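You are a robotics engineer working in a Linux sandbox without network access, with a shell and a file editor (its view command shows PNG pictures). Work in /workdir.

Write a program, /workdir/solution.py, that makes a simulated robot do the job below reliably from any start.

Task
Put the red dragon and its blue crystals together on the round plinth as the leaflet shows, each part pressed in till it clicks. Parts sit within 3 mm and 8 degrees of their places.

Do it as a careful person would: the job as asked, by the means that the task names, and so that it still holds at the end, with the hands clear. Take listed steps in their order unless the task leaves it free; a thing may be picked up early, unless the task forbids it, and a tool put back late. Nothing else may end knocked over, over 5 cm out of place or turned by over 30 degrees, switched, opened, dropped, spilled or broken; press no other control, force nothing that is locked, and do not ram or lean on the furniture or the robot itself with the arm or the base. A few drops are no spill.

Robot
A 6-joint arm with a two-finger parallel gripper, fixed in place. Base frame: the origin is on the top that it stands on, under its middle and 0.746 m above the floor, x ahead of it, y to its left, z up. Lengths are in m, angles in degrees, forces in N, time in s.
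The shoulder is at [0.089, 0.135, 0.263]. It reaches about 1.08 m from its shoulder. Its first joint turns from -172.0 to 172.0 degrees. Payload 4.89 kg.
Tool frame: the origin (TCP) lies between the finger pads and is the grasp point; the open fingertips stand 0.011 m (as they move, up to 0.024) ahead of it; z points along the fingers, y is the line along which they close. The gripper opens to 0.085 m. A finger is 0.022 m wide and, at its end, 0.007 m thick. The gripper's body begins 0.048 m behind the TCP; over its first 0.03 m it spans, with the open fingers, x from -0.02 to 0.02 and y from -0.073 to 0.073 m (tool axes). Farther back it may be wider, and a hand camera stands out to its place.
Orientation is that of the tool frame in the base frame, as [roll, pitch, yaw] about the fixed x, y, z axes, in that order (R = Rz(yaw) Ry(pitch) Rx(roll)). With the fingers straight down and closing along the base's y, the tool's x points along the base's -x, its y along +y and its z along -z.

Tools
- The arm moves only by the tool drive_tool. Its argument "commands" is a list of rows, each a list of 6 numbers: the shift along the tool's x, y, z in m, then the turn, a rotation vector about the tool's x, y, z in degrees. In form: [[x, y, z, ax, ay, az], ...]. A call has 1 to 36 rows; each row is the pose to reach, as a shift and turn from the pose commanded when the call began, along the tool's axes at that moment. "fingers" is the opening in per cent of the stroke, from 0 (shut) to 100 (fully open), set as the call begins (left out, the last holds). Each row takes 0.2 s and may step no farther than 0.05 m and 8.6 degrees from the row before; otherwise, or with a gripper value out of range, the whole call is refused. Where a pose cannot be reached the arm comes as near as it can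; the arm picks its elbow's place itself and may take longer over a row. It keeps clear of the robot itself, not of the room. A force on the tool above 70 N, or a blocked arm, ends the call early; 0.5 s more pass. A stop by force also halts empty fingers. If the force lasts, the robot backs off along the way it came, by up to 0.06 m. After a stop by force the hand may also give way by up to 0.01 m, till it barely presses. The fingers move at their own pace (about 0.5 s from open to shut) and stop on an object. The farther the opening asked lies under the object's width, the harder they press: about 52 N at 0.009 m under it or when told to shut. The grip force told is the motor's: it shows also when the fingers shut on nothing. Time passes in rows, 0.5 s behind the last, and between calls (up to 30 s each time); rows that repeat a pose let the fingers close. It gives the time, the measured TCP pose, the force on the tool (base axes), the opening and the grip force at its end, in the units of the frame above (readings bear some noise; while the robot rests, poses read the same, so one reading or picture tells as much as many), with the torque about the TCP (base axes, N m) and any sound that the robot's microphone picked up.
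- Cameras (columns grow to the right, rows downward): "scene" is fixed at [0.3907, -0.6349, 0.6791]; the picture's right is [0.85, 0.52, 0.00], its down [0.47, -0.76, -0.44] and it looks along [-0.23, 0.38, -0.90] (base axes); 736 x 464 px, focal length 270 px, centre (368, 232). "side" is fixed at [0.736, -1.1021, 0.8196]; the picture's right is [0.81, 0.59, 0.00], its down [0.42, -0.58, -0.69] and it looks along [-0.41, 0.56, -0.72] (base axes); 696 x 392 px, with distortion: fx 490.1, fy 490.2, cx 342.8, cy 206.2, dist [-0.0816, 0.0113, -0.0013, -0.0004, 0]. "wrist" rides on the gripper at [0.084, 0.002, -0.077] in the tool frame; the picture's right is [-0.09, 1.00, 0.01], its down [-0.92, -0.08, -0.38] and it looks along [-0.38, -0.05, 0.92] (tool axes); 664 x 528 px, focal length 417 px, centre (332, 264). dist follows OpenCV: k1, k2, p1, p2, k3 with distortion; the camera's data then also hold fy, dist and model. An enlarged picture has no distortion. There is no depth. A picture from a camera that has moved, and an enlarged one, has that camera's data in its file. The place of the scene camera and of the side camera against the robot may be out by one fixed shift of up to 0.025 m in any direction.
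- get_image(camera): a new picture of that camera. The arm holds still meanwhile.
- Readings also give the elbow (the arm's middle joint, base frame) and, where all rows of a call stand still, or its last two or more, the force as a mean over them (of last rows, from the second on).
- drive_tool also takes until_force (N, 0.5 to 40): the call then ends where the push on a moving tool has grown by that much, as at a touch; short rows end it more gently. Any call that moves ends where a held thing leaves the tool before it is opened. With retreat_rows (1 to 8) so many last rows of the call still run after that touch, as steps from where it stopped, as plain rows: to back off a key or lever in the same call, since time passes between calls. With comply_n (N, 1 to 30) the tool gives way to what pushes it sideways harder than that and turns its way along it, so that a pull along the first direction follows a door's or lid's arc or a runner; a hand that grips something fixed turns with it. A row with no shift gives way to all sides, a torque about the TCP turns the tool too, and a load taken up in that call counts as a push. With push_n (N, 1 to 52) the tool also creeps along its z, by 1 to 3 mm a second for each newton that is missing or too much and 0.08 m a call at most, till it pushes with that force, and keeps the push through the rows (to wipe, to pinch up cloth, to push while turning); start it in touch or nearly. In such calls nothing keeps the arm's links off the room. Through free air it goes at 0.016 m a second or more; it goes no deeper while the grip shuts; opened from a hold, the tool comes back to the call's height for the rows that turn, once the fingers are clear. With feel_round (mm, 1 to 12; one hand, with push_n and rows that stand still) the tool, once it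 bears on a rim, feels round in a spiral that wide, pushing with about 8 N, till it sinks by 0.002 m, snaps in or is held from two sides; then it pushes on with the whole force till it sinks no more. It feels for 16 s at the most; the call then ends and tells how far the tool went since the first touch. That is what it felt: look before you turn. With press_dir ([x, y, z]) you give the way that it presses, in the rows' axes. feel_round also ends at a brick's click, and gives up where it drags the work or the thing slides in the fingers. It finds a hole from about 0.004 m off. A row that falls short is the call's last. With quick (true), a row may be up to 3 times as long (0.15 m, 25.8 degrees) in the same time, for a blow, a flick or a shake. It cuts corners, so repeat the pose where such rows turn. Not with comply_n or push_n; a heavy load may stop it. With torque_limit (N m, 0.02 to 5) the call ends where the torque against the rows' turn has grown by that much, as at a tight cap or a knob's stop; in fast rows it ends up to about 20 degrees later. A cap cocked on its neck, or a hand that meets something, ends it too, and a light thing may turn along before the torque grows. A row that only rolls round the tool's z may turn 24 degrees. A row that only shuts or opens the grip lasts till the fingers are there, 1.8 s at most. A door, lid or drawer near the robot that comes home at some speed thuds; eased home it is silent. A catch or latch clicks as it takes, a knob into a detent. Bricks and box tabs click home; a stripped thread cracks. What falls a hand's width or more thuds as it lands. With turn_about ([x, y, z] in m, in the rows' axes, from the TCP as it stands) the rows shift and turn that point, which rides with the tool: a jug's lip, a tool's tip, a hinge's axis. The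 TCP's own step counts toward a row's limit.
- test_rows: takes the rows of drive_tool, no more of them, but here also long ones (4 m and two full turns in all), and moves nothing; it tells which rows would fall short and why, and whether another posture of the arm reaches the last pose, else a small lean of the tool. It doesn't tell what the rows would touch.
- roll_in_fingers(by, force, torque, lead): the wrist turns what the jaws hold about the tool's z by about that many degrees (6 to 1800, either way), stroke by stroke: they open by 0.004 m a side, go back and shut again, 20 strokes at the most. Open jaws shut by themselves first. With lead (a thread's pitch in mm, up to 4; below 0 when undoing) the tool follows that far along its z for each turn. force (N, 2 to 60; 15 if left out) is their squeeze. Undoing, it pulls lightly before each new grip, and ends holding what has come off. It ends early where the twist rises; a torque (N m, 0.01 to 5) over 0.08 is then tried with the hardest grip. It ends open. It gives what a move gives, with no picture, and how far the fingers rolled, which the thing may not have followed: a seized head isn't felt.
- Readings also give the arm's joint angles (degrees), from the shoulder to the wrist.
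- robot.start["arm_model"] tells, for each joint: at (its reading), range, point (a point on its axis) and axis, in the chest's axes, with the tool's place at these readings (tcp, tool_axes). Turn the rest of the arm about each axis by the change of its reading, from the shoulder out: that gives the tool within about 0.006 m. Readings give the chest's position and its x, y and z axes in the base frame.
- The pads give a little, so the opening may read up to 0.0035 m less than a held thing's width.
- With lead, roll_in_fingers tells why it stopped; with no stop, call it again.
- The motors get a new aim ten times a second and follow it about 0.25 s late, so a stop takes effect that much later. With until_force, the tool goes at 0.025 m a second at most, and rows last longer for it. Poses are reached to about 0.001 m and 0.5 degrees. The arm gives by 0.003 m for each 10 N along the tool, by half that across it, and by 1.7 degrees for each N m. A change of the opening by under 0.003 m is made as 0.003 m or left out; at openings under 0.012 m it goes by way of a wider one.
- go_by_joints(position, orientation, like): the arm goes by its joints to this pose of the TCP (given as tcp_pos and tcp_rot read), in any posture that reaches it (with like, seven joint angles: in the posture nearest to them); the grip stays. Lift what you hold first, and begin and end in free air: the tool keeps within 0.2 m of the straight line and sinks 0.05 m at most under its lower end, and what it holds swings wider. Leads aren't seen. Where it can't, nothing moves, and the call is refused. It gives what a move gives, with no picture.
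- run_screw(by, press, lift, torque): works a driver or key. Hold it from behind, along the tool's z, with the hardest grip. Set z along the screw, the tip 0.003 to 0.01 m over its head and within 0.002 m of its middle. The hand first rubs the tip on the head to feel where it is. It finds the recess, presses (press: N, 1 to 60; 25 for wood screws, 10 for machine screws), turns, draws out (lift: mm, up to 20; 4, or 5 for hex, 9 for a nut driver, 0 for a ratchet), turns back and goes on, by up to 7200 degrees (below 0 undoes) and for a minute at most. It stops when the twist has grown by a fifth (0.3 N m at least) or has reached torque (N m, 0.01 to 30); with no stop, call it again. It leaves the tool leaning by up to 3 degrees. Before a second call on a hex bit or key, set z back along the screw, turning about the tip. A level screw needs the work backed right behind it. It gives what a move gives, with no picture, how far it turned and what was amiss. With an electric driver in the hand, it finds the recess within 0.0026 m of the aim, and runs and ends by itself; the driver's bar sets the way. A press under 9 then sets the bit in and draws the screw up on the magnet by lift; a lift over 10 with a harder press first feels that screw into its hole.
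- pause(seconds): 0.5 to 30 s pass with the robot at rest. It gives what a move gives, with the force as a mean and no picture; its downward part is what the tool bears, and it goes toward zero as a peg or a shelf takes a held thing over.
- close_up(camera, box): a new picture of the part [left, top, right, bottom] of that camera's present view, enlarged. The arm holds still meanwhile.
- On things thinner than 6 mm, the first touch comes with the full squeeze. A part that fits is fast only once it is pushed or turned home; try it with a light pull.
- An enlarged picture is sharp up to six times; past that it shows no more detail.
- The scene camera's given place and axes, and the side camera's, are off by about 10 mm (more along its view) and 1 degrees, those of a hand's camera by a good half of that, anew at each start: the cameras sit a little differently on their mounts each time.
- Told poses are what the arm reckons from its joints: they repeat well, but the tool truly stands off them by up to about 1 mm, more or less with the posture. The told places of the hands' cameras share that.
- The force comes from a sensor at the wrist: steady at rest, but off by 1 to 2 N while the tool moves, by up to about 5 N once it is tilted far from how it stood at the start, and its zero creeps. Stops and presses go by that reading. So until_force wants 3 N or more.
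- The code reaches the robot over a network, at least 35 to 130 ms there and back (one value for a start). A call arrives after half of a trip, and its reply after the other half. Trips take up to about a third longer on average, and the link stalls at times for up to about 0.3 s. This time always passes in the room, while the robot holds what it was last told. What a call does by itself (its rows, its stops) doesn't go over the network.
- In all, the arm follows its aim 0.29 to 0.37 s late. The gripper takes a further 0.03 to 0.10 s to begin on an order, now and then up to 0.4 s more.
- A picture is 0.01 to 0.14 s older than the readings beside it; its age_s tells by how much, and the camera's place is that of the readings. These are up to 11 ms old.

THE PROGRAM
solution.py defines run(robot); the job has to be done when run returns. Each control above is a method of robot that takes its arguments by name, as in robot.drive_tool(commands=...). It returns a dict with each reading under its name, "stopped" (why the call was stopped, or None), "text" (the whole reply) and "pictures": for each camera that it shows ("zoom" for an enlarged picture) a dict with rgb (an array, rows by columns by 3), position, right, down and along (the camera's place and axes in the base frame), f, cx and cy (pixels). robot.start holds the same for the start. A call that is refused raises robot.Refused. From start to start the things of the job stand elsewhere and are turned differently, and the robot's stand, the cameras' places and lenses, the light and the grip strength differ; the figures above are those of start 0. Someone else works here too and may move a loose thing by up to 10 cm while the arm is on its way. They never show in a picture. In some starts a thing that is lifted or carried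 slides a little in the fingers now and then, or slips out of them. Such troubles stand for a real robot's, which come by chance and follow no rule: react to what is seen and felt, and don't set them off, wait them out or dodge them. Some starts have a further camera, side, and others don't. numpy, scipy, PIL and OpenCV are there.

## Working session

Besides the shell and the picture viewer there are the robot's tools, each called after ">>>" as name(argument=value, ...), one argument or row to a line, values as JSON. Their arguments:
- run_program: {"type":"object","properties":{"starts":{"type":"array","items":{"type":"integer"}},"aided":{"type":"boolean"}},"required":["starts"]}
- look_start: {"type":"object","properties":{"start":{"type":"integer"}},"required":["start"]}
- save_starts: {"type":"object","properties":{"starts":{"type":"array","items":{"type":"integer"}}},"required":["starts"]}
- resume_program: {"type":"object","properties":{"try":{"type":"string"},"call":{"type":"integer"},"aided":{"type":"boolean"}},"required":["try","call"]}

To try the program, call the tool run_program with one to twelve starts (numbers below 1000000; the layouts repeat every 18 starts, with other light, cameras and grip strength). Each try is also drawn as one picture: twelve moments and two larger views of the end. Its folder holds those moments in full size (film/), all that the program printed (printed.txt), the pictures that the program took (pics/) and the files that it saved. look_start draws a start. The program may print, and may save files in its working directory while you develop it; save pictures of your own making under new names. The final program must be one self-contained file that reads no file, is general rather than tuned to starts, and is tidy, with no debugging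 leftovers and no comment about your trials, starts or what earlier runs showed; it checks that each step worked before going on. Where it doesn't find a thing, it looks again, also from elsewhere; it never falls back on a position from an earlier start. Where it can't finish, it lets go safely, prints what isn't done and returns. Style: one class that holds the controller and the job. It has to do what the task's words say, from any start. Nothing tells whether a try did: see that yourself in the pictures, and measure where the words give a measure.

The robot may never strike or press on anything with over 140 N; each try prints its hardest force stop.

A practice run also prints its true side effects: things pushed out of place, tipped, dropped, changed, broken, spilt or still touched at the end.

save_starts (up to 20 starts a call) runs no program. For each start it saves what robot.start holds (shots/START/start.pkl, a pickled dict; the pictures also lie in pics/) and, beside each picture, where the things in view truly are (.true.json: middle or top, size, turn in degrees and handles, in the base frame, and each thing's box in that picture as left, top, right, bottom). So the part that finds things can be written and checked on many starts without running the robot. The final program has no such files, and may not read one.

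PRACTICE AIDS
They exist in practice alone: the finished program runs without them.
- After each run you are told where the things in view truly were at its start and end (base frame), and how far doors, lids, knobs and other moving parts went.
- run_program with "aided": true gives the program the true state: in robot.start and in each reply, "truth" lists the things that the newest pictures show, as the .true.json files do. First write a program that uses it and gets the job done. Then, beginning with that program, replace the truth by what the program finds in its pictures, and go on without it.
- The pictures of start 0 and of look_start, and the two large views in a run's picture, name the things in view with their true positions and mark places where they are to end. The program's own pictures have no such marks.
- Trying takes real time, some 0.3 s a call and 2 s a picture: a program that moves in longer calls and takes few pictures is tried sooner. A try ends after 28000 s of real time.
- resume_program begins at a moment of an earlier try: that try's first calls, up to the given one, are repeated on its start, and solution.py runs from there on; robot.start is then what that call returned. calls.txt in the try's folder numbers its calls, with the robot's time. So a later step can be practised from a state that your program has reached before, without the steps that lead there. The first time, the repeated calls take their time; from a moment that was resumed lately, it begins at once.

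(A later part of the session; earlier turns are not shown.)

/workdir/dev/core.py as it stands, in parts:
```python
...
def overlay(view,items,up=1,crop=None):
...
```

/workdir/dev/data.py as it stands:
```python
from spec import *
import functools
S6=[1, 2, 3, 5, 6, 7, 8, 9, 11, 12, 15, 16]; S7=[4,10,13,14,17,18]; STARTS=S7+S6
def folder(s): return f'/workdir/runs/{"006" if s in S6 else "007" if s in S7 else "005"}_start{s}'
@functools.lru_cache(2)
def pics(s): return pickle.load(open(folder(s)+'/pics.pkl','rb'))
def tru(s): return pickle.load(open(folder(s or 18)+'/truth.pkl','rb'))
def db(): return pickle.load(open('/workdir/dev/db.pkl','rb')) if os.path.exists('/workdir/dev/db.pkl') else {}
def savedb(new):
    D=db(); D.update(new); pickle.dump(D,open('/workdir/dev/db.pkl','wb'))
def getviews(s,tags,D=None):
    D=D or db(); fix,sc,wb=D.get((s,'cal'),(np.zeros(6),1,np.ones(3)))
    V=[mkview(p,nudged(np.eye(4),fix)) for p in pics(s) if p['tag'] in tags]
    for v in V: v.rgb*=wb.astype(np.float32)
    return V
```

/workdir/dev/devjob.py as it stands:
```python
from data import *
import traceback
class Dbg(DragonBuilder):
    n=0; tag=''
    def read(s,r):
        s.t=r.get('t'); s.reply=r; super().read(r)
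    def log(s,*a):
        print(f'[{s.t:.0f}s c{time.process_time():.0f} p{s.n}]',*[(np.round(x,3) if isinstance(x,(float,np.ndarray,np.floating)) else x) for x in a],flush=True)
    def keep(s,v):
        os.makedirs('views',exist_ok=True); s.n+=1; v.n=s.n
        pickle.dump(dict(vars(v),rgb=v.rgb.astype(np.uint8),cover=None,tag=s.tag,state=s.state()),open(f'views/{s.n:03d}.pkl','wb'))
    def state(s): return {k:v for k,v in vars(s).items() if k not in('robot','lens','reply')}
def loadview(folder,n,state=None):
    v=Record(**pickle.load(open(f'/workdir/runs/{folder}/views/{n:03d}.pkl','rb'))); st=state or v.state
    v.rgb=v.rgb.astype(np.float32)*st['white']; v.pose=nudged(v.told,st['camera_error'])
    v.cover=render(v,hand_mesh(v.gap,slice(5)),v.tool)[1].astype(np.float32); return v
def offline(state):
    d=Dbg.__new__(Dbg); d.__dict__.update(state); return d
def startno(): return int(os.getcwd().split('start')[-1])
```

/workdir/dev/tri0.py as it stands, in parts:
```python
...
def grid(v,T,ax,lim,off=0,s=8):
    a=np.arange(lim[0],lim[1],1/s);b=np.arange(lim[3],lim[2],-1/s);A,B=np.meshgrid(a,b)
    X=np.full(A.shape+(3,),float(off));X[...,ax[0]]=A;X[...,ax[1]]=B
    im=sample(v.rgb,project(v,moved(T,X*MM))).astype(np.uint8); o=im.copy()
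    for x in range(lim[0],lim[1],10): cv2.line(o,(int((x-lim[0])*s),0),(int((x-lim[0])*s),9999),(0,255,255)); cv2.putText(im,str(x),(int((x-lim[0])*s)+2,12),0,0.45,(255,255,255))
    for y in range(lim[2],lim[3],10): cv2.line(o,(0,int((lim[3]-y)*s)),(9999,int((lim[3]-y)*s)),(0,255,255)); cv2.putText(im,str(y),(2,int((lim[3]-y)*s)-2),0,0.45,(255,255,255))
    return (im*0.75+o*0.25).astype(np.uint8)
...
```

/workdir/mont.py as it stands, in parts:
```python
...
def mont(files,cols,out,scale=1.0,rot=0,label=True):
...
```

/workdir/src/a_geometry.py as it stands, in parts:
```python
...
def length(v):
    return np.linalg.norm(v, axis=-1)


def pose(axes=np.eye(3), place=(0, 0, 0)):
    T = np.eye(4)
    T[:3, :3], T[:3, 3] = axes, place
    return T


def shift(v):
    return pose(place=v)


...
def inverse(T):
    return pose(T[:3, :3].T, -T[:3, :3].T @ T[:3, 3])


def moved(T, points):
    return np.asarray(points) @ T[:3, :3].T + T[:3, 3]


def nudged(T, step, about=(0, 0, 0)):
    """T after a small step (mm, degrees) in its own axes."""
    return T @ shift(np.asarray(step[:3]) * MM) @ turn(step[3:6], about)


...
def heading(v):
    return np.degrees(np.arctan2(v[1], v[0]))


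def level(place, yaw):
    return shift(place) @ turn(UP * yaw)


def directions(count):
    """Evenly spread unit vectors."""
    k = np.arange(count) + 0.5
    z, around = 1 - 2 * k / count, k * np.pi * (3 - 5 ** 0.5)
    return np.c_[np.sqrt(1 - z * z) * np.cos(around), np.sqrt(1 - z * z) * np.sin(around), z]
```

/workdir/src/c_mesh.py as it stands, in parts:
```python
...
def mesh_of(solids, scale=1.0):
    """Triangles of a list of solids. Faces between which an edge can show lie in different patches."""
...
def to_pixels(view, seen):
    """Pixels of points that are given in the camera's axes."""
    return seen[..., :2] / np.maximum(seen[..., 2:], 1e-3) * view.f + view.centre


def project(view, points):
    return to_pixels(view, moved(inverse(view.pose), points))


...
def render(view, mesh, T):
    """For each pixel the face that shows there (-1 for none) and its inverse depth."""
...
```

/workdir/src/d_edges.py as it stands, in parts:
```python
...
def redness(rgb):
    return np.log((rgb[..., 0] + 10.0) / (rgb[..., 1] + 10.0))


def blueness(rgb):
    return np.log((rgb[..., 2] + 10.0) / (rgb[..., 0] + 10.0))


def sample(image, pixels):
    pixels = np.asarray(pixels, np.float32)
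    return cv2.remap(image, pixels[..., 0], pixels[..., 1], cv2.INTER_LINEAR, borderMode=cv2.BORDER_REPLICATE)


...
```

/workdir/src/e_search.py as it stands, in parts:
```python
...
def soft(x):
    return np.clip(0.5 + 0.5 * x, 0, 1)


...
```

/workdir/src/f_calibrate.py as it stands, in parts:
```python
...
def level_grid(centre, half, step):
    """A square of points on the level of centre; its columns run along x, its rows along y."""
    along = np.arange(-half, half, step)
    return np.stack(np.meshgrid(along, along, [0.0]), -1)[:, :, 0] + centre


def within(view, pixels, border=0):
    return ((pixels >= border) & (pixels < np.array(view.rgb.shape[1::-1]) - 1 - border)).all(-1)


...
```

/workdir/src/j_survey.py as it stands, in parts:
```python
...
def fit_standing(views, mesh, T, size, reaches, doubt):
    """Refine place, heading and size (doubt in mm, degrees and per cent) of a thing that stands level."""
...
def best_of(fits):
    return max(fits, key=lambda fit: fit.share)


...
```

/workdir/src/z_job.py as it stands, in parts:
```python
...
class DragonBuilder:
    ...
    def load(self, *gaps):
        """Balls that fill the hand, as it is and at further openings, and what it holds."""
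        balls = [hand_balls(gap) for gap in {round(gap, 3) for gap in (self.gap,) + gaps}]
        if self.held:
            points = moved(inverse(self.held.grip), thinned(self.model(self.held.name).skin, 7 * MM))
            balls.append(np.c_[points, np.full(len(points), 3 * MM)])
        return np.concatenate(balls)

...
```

>>> run_program(
  starts=[1,2,3,4,5,6,7,8,9,10,11,12],
  aided=true,
)

```text
start 1: the program ran to its end; ended at 28 s after 18 calls; force stops 0; side effects: none; picture: runs/017_start1/film.png
truly, at the start (base frame, m): dragon plinth middle [0.529, -0.373, 0.013], turned 104.0 degrees; crystal cluster middle [0.411, -0.247, 0.01], turned -155.0 degrees; dragon body middle [0.728, -0.514, 0.024], turned 51.0 degrees; dragon tail middle [0.633, -0.599, 0.012], turned 13.0 degrees; dragon wing middle [0.509, -0.579, 0.063], turned 129.0 degrees; dragon wing middle [0.212, -0.208, 0.063], turned 129.0 degrees; dragon neck middle [0.257, -0.37, 0.009], turned 52.0 degrees; dragon head middle [0.319, -0.413, 0.009], turned 69.0 degrees; leaflet middle [0.162, -0.536, 0.128], turned 118.0 degrees
truly, at the end (base frame, m): dragon plinth middle [0.529, -0.373, 0.013], turned 104.0 degrees; crystal cluster middle [0.411, -0.247, 0.01], turned -155.0 degrees; dragon body middle [0.728, -0.514, 0.024], turned 51.0 degrees; dragon tail middle [0.633, -0.599, 0.012], turned 13.0 degrees; dragon wing middle [0.509, -0.579, 0.063], turned 129.0 degrees; dragon wing middle [0.212, -0.208, 0.063], turned 129.0 degrees; dragon neck middle [0.257, -0.37, 0.009], turned 52.0 degrees; dragon head middle [0.319, -0.413, 0.009], turned 69.0 degrees
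[8s c1 p1] plinth spot [ 0.54  -0.382  0.015] [ 0.536 -0.374  0.015] 0.216
True True True True

start 2: the program ran to its end; ended at 25 s after 18 calls; force stops 0; side effects: none; picture: runs/017_start2/film.png
truly, at the start (base frame, m): dragon plinth middle [0.483, -0.227, 0.012], turned 123.0 degrees; crystal cluster middle [0.224, -0.217, 0.008], turned 63.0 degrees; dragon body middle [0.825, -0.343, 0.023], turned 138.0 degrees; dragon tail middle [0.683, -0.334, 0.019], turned -10.0 degrees; dragon wing middle [0.702, -0.458, 0.064], turned 140.0 degrees; dragon wing middle [0.336, -0.15, 0.064], turned 140.0 degrees; dragon neck middle [0.613, -0.041, 0.008], turned -131.0 degrees; dragon head middle [0.695, -0.135, 0.008], turned -140.0 degrees; leaflet middle [0.383, -0.505, 0.128], turned 136.0 degrees
truly, at the end (base frame, m): dragon plinth middle [0.483, -0.227, 0.012], turned 123.0 degrees; crystal cluster middle [0.224, -0.217, 0.008], turned 63.0 degrees; dragon body middle [0.825, -0.343, 0.023], turned 138.0 degrees; dragon tail middle [0.683, -0.334, 0.019], turned -10.0 degrees; dragon wing middle [0.702, -0.458, 0.064], turned 140.0 degrees; dragon wing middle [0.336, -0.15, 0.064], turned 140.0 degrees; dragon neck middle [0.613, -0.041, 0.008], turned -131.0 degrees; dragon head middle [0.695, -0.135, 0.008], turned -140.0 degrees; leaflet middle [0.383, -0.505, 0.128], turned 136.0 degrees
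[5s c1 p1] plinth spot [ 0.488 -0.21   0.015] [ 0.48  -0.238  0.015] 0.283
True True True True

start 3: the program ran to its end; ended at 25 s after 17 calls; force stops 0; side effects: none; picture: runs/017_start3/film.png
truly, at the start (base frame, m): dragon plinth middle [0.553, 0.218, 0.006], turned 179.0 degrees; crystal cluster middle [0.299, 0.109, 0.002], turned 96.0 degrees; dragon body middle [0.975, 0.329, 0.017], turned -89.0 degrees; dragon tail middle [0.864, 0.075, 0.005], turned 41.0 degrees; dragon wing middle [0.801, 0.149, 0.057], turned 176.0 degrees; dragon wing middle [0.326, 0.179, 0.057], turned 176.0 degrees; dragon neck middle [0.522, 0.393, 0.002], turned 72.0 degrees; dragon head middle [0.329, 0.268, 0.002], turned -116.0 degrees
truly, at the end (base frame, m): dragon plinth middle [0.553, 0.218, 0.006], turned 179.0 degrees; crystal cluster middle [0.299, 0.109, 0.002], turned 96.0 degrees; dragon body middle [0.975, 0.329, 0.017], turned -89.0 degrees; dragon tail middle [0.864, 0.075, 0.005], turned 41.0 degrees; dragon wing middle [0.801, 0.149, 0.057], turned 176.0 degrees; dragon wing middle [0.326, 0.179, 0.057], turned 176.0 degrees; dragon neck middle [0.522, 0.393, 0.002], turned 72.0 degrees; dragon head middle [0.329, 0.268, 0.002], turned -116.0 degrees; leaflet middle [0.612, -0.118, 0.13], turned 173.0 degrees
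[8s c1 p1] plinth spot [0.556 0.234 0.015] [0.556 0.214 0.015] 0.16
True True True True

start 4: the program ran to its end; ended at 25 s after 18 calls; force stops 0; side effects: none; picture: runs/017_start4/film.png
truly, at the start (base frame, m): dragon plinth middle [0.051, -0.566, 0.01], turned -15.0 degrees; crystal cluster middle [0.001, -0.25, 0.007], turned 114.0 degrees; dragon body middle [0.28, -0.731, 0.021], turned -9.0 degrees; dragon tail middle [0.277, -0.516, 0.017], turned -99.0 degrees; dragon wing middle [0.045, -0.827, 0.062], turned 88.0 degrees; dragon wing middle [0.06, -0.349, 0.062], turned 88.0 degrees; dragon neck middle [0.185, -0.319, 0.006], turned 11.0 degrees; dragon head middle [0.228, -0.196, 0.006], turned 161.0 degrees; leaflet middle [-0.209, -0.563, 0.135], turned 90.0 degrees
truly, at the end (base frame, m): dragon plinth middle [0.051, -0.566, 0.01], turned -15.0 degrees; crystal cluster middle [0.001, -0.25, 0.007], turned 114.0 degrees; dragon body middle [0.28, -0.731, 0.021], turned -9.0 degrees; dragon tail middle [0.277, -0.516, 0.017], turned -99.0 degrees; dragon wing middle [0.045, -0.827, 0.062], turned 88.0 degrees; dragon wing middle [0.06, -0.349, 0.062], turned 88.0 degrees; dragon neck middle [0.185, -0.319, 0.006], turned 11.0 degrees; dragon head middle [0.228, -0.196, 0.006], turned 161.0 degrees; leaflet middle [-0.209, -0.563, 0.135], turned 90.0 degrees
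[6s c1 p1] plinth spot [ 0.048 -0.57   0.015] [ 0.044 -0.566  0.015] 0.323
True True True True

start 5: the program ran to its end; ended at 28 s after 18 calls; force stops 0; side effects: none; picture: runs/017_start5/film.png
truly, at the start (base frame, m): dragon plinth middle [0.196, -0.56, 0.009], turned 63.0 degrees; crystal cluster middle [0.283, -0.328, 0.006], turned -108.0 degrees; dragon body middle [0.257, -0.838, 0.02], turned 70.0 degrees; dragon tail middle [0.382, -0.713, 0.016], turned 8.0 degrees; dragon wing middle [0.166, -0.794, 0.06], turned 89.0 degrees; dragon wing middle [0.177, -0.319, 0.06], turned 89.0 degrees; dragon neck middle [0.43, -0.496, 0.006], turned -114.0 degrees; dragon head middle [0.436, -0.308, 0.005], turned 42.0 degrees; leaflet middle [-0.1, -0.598, 0.139], turned 95.0 degrees
truly, at the end (base frame, m): dragon plinth middle [0.196, -0.56, 0.009], turned 63.0 degrees; crystal cluster middle [0.283, -0.328, 0.006], turned -108.0 degrees; dragon body middle [0.257, -0.838, 0.02], turned 70.0 degrees; dragon tail middle [0.382, -0.713, 0.016], turned 8.0 degrees; dragon wing middle [0.166, -0.794, 0.06], turned 89.0 degrees; dragon wing middle [0.177, -0.319, 0.06], turned 89.0 degrees; dragon neck middle [0.43, -0.496, 0.006], turned -114.0 degrees; dragon head middle [0.436, -0.308, 0.005], turned 42.0 degrees; leaflet middle [-0.1, -0.598, 0.139], turned 95.0 degrees
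[7s c1 p1] plinth spot [ 0.192 -0.558  0.015] [ 0.192 -0.554  0.015] 0.256
True True True True

start 6: the program ran to its end; ended at 23 s after 17 calls; force stops 0; side effects: none; picture: runs/017_start6/film.png
truly, at the start (base frame, m): dragon plinth middle [0.552, 0.163, 0.013], turned 155.0 degrees; crystal cluster middle [0.402, 0.325, 0.009], turned 96.0 degrees; dragon body middle [0.786, -0.042, 0.026], turned 94.0 degrees; dragon tail middle [0.804, 0.194, 0.021], turned 128.0 degrees; dragon wing middle [0.828, 0.049, 0.071], turned 177.0 degrees; dragon wing middle [0.339, 0.077, 0.071], turned 177.0 degrees; dragon neck middle [0.345, 0.27, 0.009], turned -117.0 degrees; dragon head middle [0.434, -0.003, 0.009], turned 28.0 degrees; leaflet middle [0.62, -0.216, 0.131], turned 179.0 degrees
truly, at the end (base frame, m): dragon plinth middle [0.552, 0.163, 0.013], turned 155.0 degrees; crystal cluster middle [0.402, 0.325, 0.009], turned 96.0 degrees; dragon body middle [0.786, -0.042, 0.026], turned 94.0 degrees; dragon tail middle [0.804, 0.194, 0.021], turned 128.0 degrees; dragon wing middle [0.828, 0.049, 0.071], turned 177.0 degrees; dragon wing middle [0.339, 0.077, 0.071], turned 177.0 degrees; dragon neck middle [0.345, 0.27, 0.009], turned -117.0 degrees; dragon head middle [0.434, -0.003, 0.009], turned 28.0 degrees
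[6s c1 p1] plinth spot [0.564 0.158 0.015] [0.556 0.17  0.015] 0.399
True True True True

start 7: the program ran to its end; ended at 27 s after 18 calls; force stops 0; side effects: none; picture: runs/017_start7/film.png
truly, at the start (base frame, m): dragon plinth middle [0.437, -0.423, 0.005], turned -61.0 degrees; crystal cluster middle [0.516, -0.704, 0.001], turned 57.0 degrees; dragon body middle [0.35, -0.136, 0.015], turned -176.0 degrees; dragon tail middle [0.157, -0.35, 0.001], turned -26.0 degrees; dragon wing middle [0.284, -0.207, 0.055], turned -50.0 degrees; dragon wing middle [0.587, -0.573, 0.055], turned -50.0 degrees; dragon neck middle [0.646, -0.549, 0.001], turned 68.0 degrees; dragon head middle [0.554, -0.802, 0.001], turned -132.0 degrees; leaflet middle [0.652, -0.286, 0.116], turned -60.0 degrees
truly, at the end (base frame, m): dragon plinth middle [0.437, -0.423, 0.005], turned -61.0 degrees; crystal cluster middle [0.516, -0.704, 0.001], turned 57.0 degrees; dragon body middle [0.35, -0.136, 0.015], turned -176.0 degrees; dragon tail middle [0.157, -0.35, 0.001], turned -26.0 degrees; dragon wing middle [0.284, -0.207, 0.055], turned -50.0 degrees; dragon wing middle [0.587, -0.573, 0.055], turned -50.0 degrees; dragon neck middle [0.646, -0.549, 0.001], turned 68.0 degrees; dragon head middle [0.554, -0.802, 0.001], turned -132.0 degrees; leaflet middle [0.652, -0.286, 0.116], turned -60.0 degrees
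[6s c1 p1] plinth spot [ 0.452 -0.422  0.015] [ 0.432 -0.426  0.015] 0.279
True True True True

start 8: the program ran to its end; ended at 27 s after 18 calls; force stops 0; side effects: none; picture: runs/017_start8/film.png
truly, at the start (base frame, m): dragon plinth middle [0.05, -0.568, 0.006], turned 0.0 degrees; crystal cluster middle [0.087, -0.407, 0.002], turned -106.0 degrees; dragon body middle [0.312, -0.941, 0.018], turned 151.0 degrees; dragon tail middle [0.291, -0.608, 0.014], turned 30.0 degrees; dragon wing middle [0.086, -0.786, 0.063], turned 92.0 degrees; dragon wing middle [0.068, -0.298, 0.063], turned 92.0 degrees; dragon neck middle [0.28, -0.269, 0.002], turned -105.0 degrees; dragon head middle [0.014, -0.404, 0.002], turned 56.0 degrees; leaflet middle [-0.19, -0.567, 0.129], turned 97.0 degrees
truly, at the end (base frame, m): dragon plinth middle [0.05, -0.568, 0.006], turned 0.0 degrees; crystal cluster middle [0.087, -0.407, 0.002], turned -106.0 degrees; dragon body middle [0.312, -0.941, 0.018], turned 151.0 degrees; dragon tail middle [0.291, -0.608, 0.014], turned 30.0 degrees; dragon wing middle [0.086, -0.786, 0.063], turned 92.0 degrees; dragon wing middle [0.068, -0.298, 0.063], turned 92.0 degrees; dragon neck middle [0.28, -0.269, 0.002], turned -105.0 degrees; dragon head middle [0.014, -0.404, 0.002], turned 56.0 degrees; leaflet middle [-0.19, -0.567, 0.129], turned 97.0 degrees
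[6s c1 p1] plinth spot [ 0.06  -0.574  0.015] [ 0.044 -0.57   0.015] 0.4
True True True True

start 9: the program ran to its end; ended at 27 s after 18 calls; force stops 0; side effects: none; picture: runs/017_start9/film.png
truly, at the start (base frame, m): dragon plinth middle [0.205, -0.533, 0.009], turned 166.0 degrees; crystal cluster middle [0.263, -0.28, 0.005], turned 91.0 degrees; dragon body middle [0.276, -0.877, 0.021], turned 97.0 degrees; dragon tail middle [0.371, -0.533, 0.008], turned -127.0 degrees; dragon wing middle [0.152, -0.784, 0.066], turned 94.0 degrees; dragon wing middle [0.12, -0.297, 0.066], turned 94.0 degrees; dragon neck middle [0.063, -0.527, 0.005], turned -74.0 degrees; dragon head middle [0.421, -0.61, 0.005], turned 107.0 degrees
truly, at the end (base frame, m): dragon plinth middle [0.205, -0.533, 0.009], turned 166.0 degrees; crystal cluster middle [0.263, -0.28, 0.005], turned 91.0 degrees; dragon body middle [0.276, -0.877, 0.021], turned 97.0 degrees; dragon tail middle [0.371, -0.533, 0.008], turned -127.0 degrees; dragon wing middle [0.152, -0.784, 0.066], turned 94.0 degrees; dragon wing middle [0.12, -0.297, 0.066], turned 94.0 degrees; dragon neck middle [0.063, -0.527, 0.005], turned -74.0 degrees; dragon head middle [0.421, -0.61, 0.005], turned 107.0 degrees; leaflet middle [-0.115, -0.592, 0.127], turned 89.0 degrees
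[6s c1 p1] plinth spot [ 0.204 -0.534  0.015] [ 0.2   -0.53   0.015] 0.364
True True True True

start 10: the program ran to its end; ended at 32 s after 19 calls; force stops 0; side effects: none; picture: runs/017_start10/film.png
truly, at the start (base frame, m): dragon plinth middle [0.29, -0.556, 0.007], turned 13.0 degrees; crystal cluster middle [0.118, -0.464, 0.004], turned -43.0 degrees; dragon body middle [0.229, -0.843, 0.019], turned -16.0 degrees; dragon tail middle [0.059, -0.751, 0.015], turned -96.0 degrees; dragon wing middle [0.12, -0.819, 0.061], turned 87.0 degrees; dragon wing middle [0.146, -0.338, 0.061], turned 87.0 degrees; dragon neck middle [0.12, -0.654, 0.003], turned 164.0 degrees; dragon head middle [0.403, -0.755, 0.003], turned 16.0 degrees
truly, at the end (base frame, m): dragon plinth middle [0.29, -0.556, 0.007], turned 13.0 degrees; crystal cluster middle [0.118, -0.464, 0.004], turned -43.0 degrees; dragon body middle [0.229, -0.843, 0.019], turned -16.0 degrees; dragon tail middle [0.059, -0.751, 0.015], turned -96.0 degrees; dragon wing middle [0.12, -0.819, 0.061], turned 87.0 degrees; dragon wing middle [0.146, -0.338, 0.061], turned 87.0 degrees; dragon neck middle [0.12, -0.654, 0.003], turned 164.0 degrees; dragon head middle [0.403, -0.755, 0.003], turned 16.0 degrees
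[12s c1 p1] plinth spot [ 0.292 -0.538  0.015] [ 0.292 -0.562  0.015] 0.329
True True True True

start 11: the program ran to its end; ended at 22 s after 17 calls; force stops 0; side effects: none; picture: runs/017_start11/film.png
truly, at the start (base frame, m): dragon plinth middle [0.043, 0.568, 0.004], turned 51.0 degrees; crystal cluster middle [-0.036, 0.286, 0.001], turned -141.0 degrees; dragon body middle [0.087, 0.898, 0.015], turned 176.0 degrees; dragon tail middle [0.047, 0.8, 0.003], turned -26.0 degrees; dragon wing middle [0.194, 0.832, 0.056], turned -91.0 degrees; dragon wing middle [0.189, 0.354, 0.056], turned -91.0 degrees; dragon neck middle [0.132, 0.348, 0.001], turned 48.0 degrees; dragon head middle [0.265, 0.439, 0.001], turned 153.0 degrees; leaflet middle [0.447, 0.559, 0.133], turned -95.0 degrees
truly, at the end (base frame, m): dragon plinth middle [0.043, 0.568, 0.004], turned 51.0 degrees; crystal cluster middle [-0.036, 0.286, 0.001], turned -141.0 degrees; dragon body middle [0.087, 0.898, 0.015], turned 176.0 degrees; dragon tail middle [0.047, 0.8, 0.003], turned -26.0 degrees; dragon wing middle [0.194, 0.832, 0.056], turned -91.0 degrees; dragon wing middle [0.189, 0.354, 0.056], turned -91.0 degrees; dragon neck middle [0.132, 0.348, 0.001], turned 48.0 degrees; dragon head middle [0.265, 0.439, 0.001], turned 153.0 degrees
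[6s c1 p1] plinth spot [0.044 0.574 0.015] [0.048 0.566 0.015] 0.276
True True True True

start 12: the program ran to its end; ended at 28 s after 18 calls; force stops 0; side effects: none; picture: runs/017_start12/film.png
truly, at the start (base frame, m): dragon plinth middle [0.299, -0.49, 0.012], turned -100.0 degrees; crystal cluster middle [0.383, -0.18, 0.008], turned 17.0 degrees; dragon body middle [0.391, -0.836, 0.024], turned -5.0 degrees; dragon tail middle [0.419, -0.7, 0.011], turned 163.0 degrees; dragon wing middle [0.216, -0.765, 0.067], turned 93.0 degrees; dragon wing middle [0.187, -0.281, 0.067], turned 93.0 degrees; dragon neck middle [0.417, -0.222, 0.008], turned -37.0 degrees; dragon head middle [0.421, -0.383, 0.008], turned -131.0 degrees
truly, at the end (base frame, m): dragon plinth middle [0.299, -0.49, 0.012], turned -100.0 degrees; crystal cluster middle [0.383, -0.18, 0.008], turned 17.0 degrees; dragon body middle [0.391, -0.836, 0.024], turned -5.0 degrees; dragon tail middle [0.419, -0.7, 0.011], turned 163.0 degrees; dragon wing middle [0.216, -0.765, 0.067], turned 93.0 degrees; dragon wing middle [0.187, -0.281, 0.067], turned 93.0 degrees; dragon neck middle [0.417, -0.222, 0.008], turned -37.0 degrees; dragon head middle [0.421, -0.383, 0.008], turned -131.0 degrees; leaflet middle [-0.001, -0.513, 0.126], turned 108.0 degrees
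[6s c1 p1] plinth spot [ 0.304 -0.49   0.015] [ 0.3   -0.486  0.015] 0.36
True True True True
```

```bash
cd /workdir && cat >> src/j_survey.py <<'E'


def grey_balance(views, T, points):
    """The gains that make the plinth's stone grey."""
    colours = np.concatenate([sample(view.rgb, project(view, moved(T, points))[None])[0] for view in views])
    colour = np.median(colours, 0) + 1
    return (colour.mean() / colour).astype(np.float32)


def fit_leaflet(views, mesh, plinth):
    """The pose and size of the big pale card that leans back behind the plinth."""
    maps = []
    for view in views:
        rgb = cv2.blur(view.rgb, (3, 3))
        pale = soft((0.2 - np.hypot(redness(rgb), blueness(rgb) + 0.08)) / 0.05) * soft((rgb[..., 1] - 85) / 20)
        ink = cv2.morphologyEx(rgb[..., 1], cv2.MORPH_BLACKHAT, np.ones((21, 21))) > 0.5 * rgb[..., 1]
        paper = cv2.morphologyEx(pale, cv2.MORPH_CLOSE, np.ones((21, 21)))
        maps.append(np.pad((pale + paper - 1 + 2 * paper * ink) * (view.cover == 0), 1))
    across, up = (grid.ravel() for grid in np.meshgrid(np.linspace(-1.25, 1.25, 26), np.linspace(-0.25, 0.95, 13)))
    half, deep, high = mesh.points.max(0)
    points = np.c_[across * half, (2 * up - 1) * deep, np.maximum(up, 0) * high]
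    weights = np.where((abs(across) < 1) & (up > 0), 1, -0.5 * (up < 0.4))

    def score(x):
        turns = Rotation.from_rotvec(x[:, 2:] * UP).as_matrix()
        places = points @ turns.transpose(0, 2, 1) + (x * [1, 1, 0] + plinth)[:, None]
        return sum(sample(votes.astype(np.float32), project(view, places) + 1) @ weights
                   for view, votes in zip(views, maps))

    rng = np.random.default_rng(4)
    yaw, aside, behind = rng.uniform((-np.pi, -0.35, 0.15), (np.pi, 0.35, 0.6), (4000, 3)).T
    x = np.c_[aside * np.cos(yaw) - behind * np.sin(yaw), aside * np.sin(yaw) + behind * np.cos(yaw), yaw]
    for stride in (1, 0.7, 0.5, 0.3, 0.2, 0.1, 0):
        x = x[np.argsort(-score(x))[:20]]
        x = np.r_[x, np.repeat(x, 20, 0) + rng.normal(size=(400, 3)) * [0.04, 0.04, 0.15] * stride]
    return best_of(fit_standing(views, mesh, level(x[0] * [1, 1, 0] + plinth, np.degrees(x[0, 2])), size,
                                (25, 15, 10, 6, 4, 3), (20, 20, 2, 5, 5)) for size in (0.95, 1.05))


def blobs(views, centre, half, blue=False):
    """Lumps of space that are red (or blue) in all the views that show them, the largest first."""
    step = 6 * MM
    space = level_grid(centre, half, step) + UP * np.arange(0.5 * step, 0.15, step)[:, None, None, None]
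    shape, space = space.shape[:3], space.reshape(-1, space.shape[2], 3).astype(np.float32)
    hits, seen = np.zeros((2,) + space.shape[:2], np.float32)
    for view in views:
        rgb = cv2.blur(view.rgb, (3, 3))
        tint = blueness(rgb) if blue else redness(rgb)
        usual = cv2.morphologyEx(cv2.blur(tint, (5, 5)), cv2.MORPH_OPEN, np.ones((int(view.f / 4),) * 2))
        mask = (tint > np.maximum(usual + 0.35, 0.3 if blue else 0.6)) & (view.cover == 0)
        local = moved(inverse(view.pose).astype(np.float32), space)
        pixels = to_pixels(view, local)
        shown = within(view, pixels) & (sample(view.cover, pixels) == 0)
        hits += shown * sample(cv2.dilate(mask.astype(np.float32), np.ones((5, 5))), pixels)
        seen += shown
    labels, count = ndimage.label(((hits > 1.7) & (hits > 0.78 * seen)).reshape(shape), np.ones((3, 3, 3)))
    at = labels.ravel() > 0
    space, labels = space.reshape(-1, 3)[at], labels.ravel()[at]
    lumps = [space[labels == k + 1].astype(float) for k in range(count)]
    return [Record(centre=lump.mean(0), top=lump[:, 2].max(), size=len(lump),
                   radius=np.percentile(length(lump - lump.mean(0)), 95))
            for lump in sorted(lumps, key=len, reverse=True) if len(lump) >= 12]
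E
cd dev && cat > t12.py <<'E'
from devjob import *
D=db(); m=mesh_of(SOLIDS['leaflet']); ims=[]
LT={1:(.162,-.536,118),2:(.383,-.505,136),3:(.612,-.118,173),4:(-.209,-.563,90),5:(-.1,-.598,95),6:(.62,-.216,179),7:(.652,-.286,-60),8:(-.19,-.567,97),9:(-.115,-.592,89),11:(.447,.559,-95),12:(-.001,-.513,108),10:(0,0,0)}
for s in range(1,13):
    f=f'017_start{s}'; V=[loadview(f,n) for n in range(2,6)]; c=pickle.load(open(f'../runs/{f}/c.pkl','rb'))[0]; t0=time.time()
    wb=grey_balance(V,shift(c),directions(200)*[.05,.05,0])
    for v in V: v.rgb*=wb; v.doubt=5
    r=fit_leaflet(V,m,c*[1,1,0]-UP*.004)
    print(s,round(r.share,2),((r.pose[:2,3]-LT[s][:2])*1000).round(),round(heading(r.pose[:,0])-LT[s][2],1),round(r.size,3),(wb/D[s,'cal'][2]).round(2),round(time.time()-t0,1))
    if s in(3,9,10): ims+=[overlay(v,[(mesh_of(SOLIDS['leaflet'],r.size),r.pose)]) for v in V]
    savedb({(s,'leaflet'):(r.pose,r.size)})
    for v in V:
        v.pose=nudged(v.told,D[s,'cal'][0]); v.cover=np.maximum(v.cover,render(v,mesh_of(SOLIDS['leaflet'],r.size),r.pose)[1]).astype(np.float32)
    t0=time.time(); B=blobs(V,D[s,'plinth'][:3,3],.6)+blobs(V,D[s,'plinth'][:3,3],.6,True)
    N=['crystal','body','tail','wing','wing2','neck','head']; C=np.array([tru(s)[n]['centre'] for n in N])
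    print('    ',[(N[length(C-b.centre).argmin()],int(length(C-b.centre).min()*1000),b.size,int(b.radius*1000)) for b in B],round(time.time()-t0,1))
mont(ims,4,'../v/a.png',0.6)
E
python3 t12.py
```

```text
1 0.85 [-5. -5.] 0.6 0.984 [0.97 1.   1.02] 0.5
     [('body', 24, 1253, 76), ('wing2', 21, 590, 69), ('wing', 14, 358, 59), ('tail', 16, 330, 56), ('neck', 20, 220, 43), ('head', 17, 205, 40), ('crystal', 11, 80, 28)] 0.5
2 0.8 [-7. -6.] 0.0 1.006 [1.05 1.   0.95] 0.6
     [('body', 75, 627, 95), ('tail', 20, 527, 73), ('neck', 33, 302, 63), ('wing2', 28, 242, 56), ('wing', 46, 216, 49), ('head', 14, 148, 34), ('crystal', 14, 99, 35)] 0.5
3 0.87 [-5.  5.] 0.1 1.01 [1.02 1.02 0.96] 0.5
     [('body', 26, 425, 66), ('tail', 22, 277, 61), ('wing2', 38, 219, 47), ('wing', 34, 206, 47), ('head', 13, 164, 38), ('neck', 10, 161, 34), ('crystal', 11, 95, 35)] 0.5
4 0.79 [-7. -0.] -0.2 1.057 [0.97 1.09 0.95] 0.6
     [('body', 33, 1171, 99), ('tail', 20, 365, 62), ('wing', 24, 337, 56), ('wing2', 22, 319, 62), ('neck', 21, 226, 52), ('head', 45, 69, 60), ('crystal', 29, 96, 42)] 0.5
5 0.85 [ 0. -5.] 0.6 1.063 [0.96 1.04 1.  ] 0.6
     [('body', 26, 1345, 80), ('wing2', 32, 268, 51), ('tail', 9, 265, 50), ('wing', 30, 233, 53), ('head', 26, 106, 55), ('neck', 7, 73, 28), ('neck', 57, 26, 21), ('neck', 12, 19, 18), ('crystal', 10, 77, 30)] 0.5
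6 0.84 [  6. -10.] 0.0 1.022 [1.   0.95 1.05] 0.5
     [('body', 27, 2610, 91), ('tail', 20, 516, 56), ('wing2', 26, 492, 64), ('wing', 31, 422, 60), ('head', 15, 236, 39), ('neck', 13, 182, 38), ('crystal', 20, 151, 40)] 0.5
7 0.71 [ 2. -1.] 0.3 0.95 [1.   1.02 0.98] 0.6
     [('body', 41, 1813, 94), ('tail', 25, 307, 57), ('wing', 37, 274, 51), ('neck', 15, 212, 38), ('wing2', 41, 155, 44), ('crystal', 21, 72, 50)] 0.4
8 0.76 [-2. -2.] -0.3 1.047 [1.04 0.99 0.97] 0.6
     [('wing2', 28, 465, 64), ('wing', 21, 452, 62), ('neck', 34, 362, 77), ('tail', 11, 354, 57), ('head', 13, 239, 36), ('crystal', 11, 110, 33)] 0.5
9 0.89 [-7.  2.] -0.5 1.013 [1.01 1.02 0.98] 0.5
     [('body', 58, 1773, 106), ('wing2', 28, 362, 65), ('tail', 16, 324, 54), ('wing', 34, 314, 57), ('head', 21, 212, 46), ('neck', 13, 197, 32), ('body', 60, 13, 37), ('crystal', 17, 148, 39)] 0.4
10 0.85 [-158. -556.] 88.5 1.081 [0.97 1.03 0.99] 0.5
     [('body', 30, 1530, 90), ('tail', 29, 584, 88), ('wing2', 21, 420, 63), ('wing', 52, 181, 57), ('neck', 10, 170, 35), ('head', 12, 141, 39), ('crystal', 8, 74, 29)] 0.4
11 0.85 [-11.  -2.] 0.2 1.041 [0.96 1.02 1.02] 0.5
     [('body', 48, 801, 92), ('wing', 27, 349, 57), ('tail', 15, 274, 49), ('wing2', 30, 246, 54), ('neck', 13, 206, 34), ('head', 14, 202, 38), ('crystal', 23, 139, 50)] 0.4
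12 0.84 [-6. -3.] -1.2 0.986 [1.04 0.99 0.98] 0.5
     [('body', 30, 993, 105), ('neck', 43, 460, 76), ('wing2', 21, 410, 63), ('wing', 34, 389, 61), ('tail', 14, 366, 53), ('head', 22, 241, 48), ('crystal', 35, 227, 64)] 0.4
```

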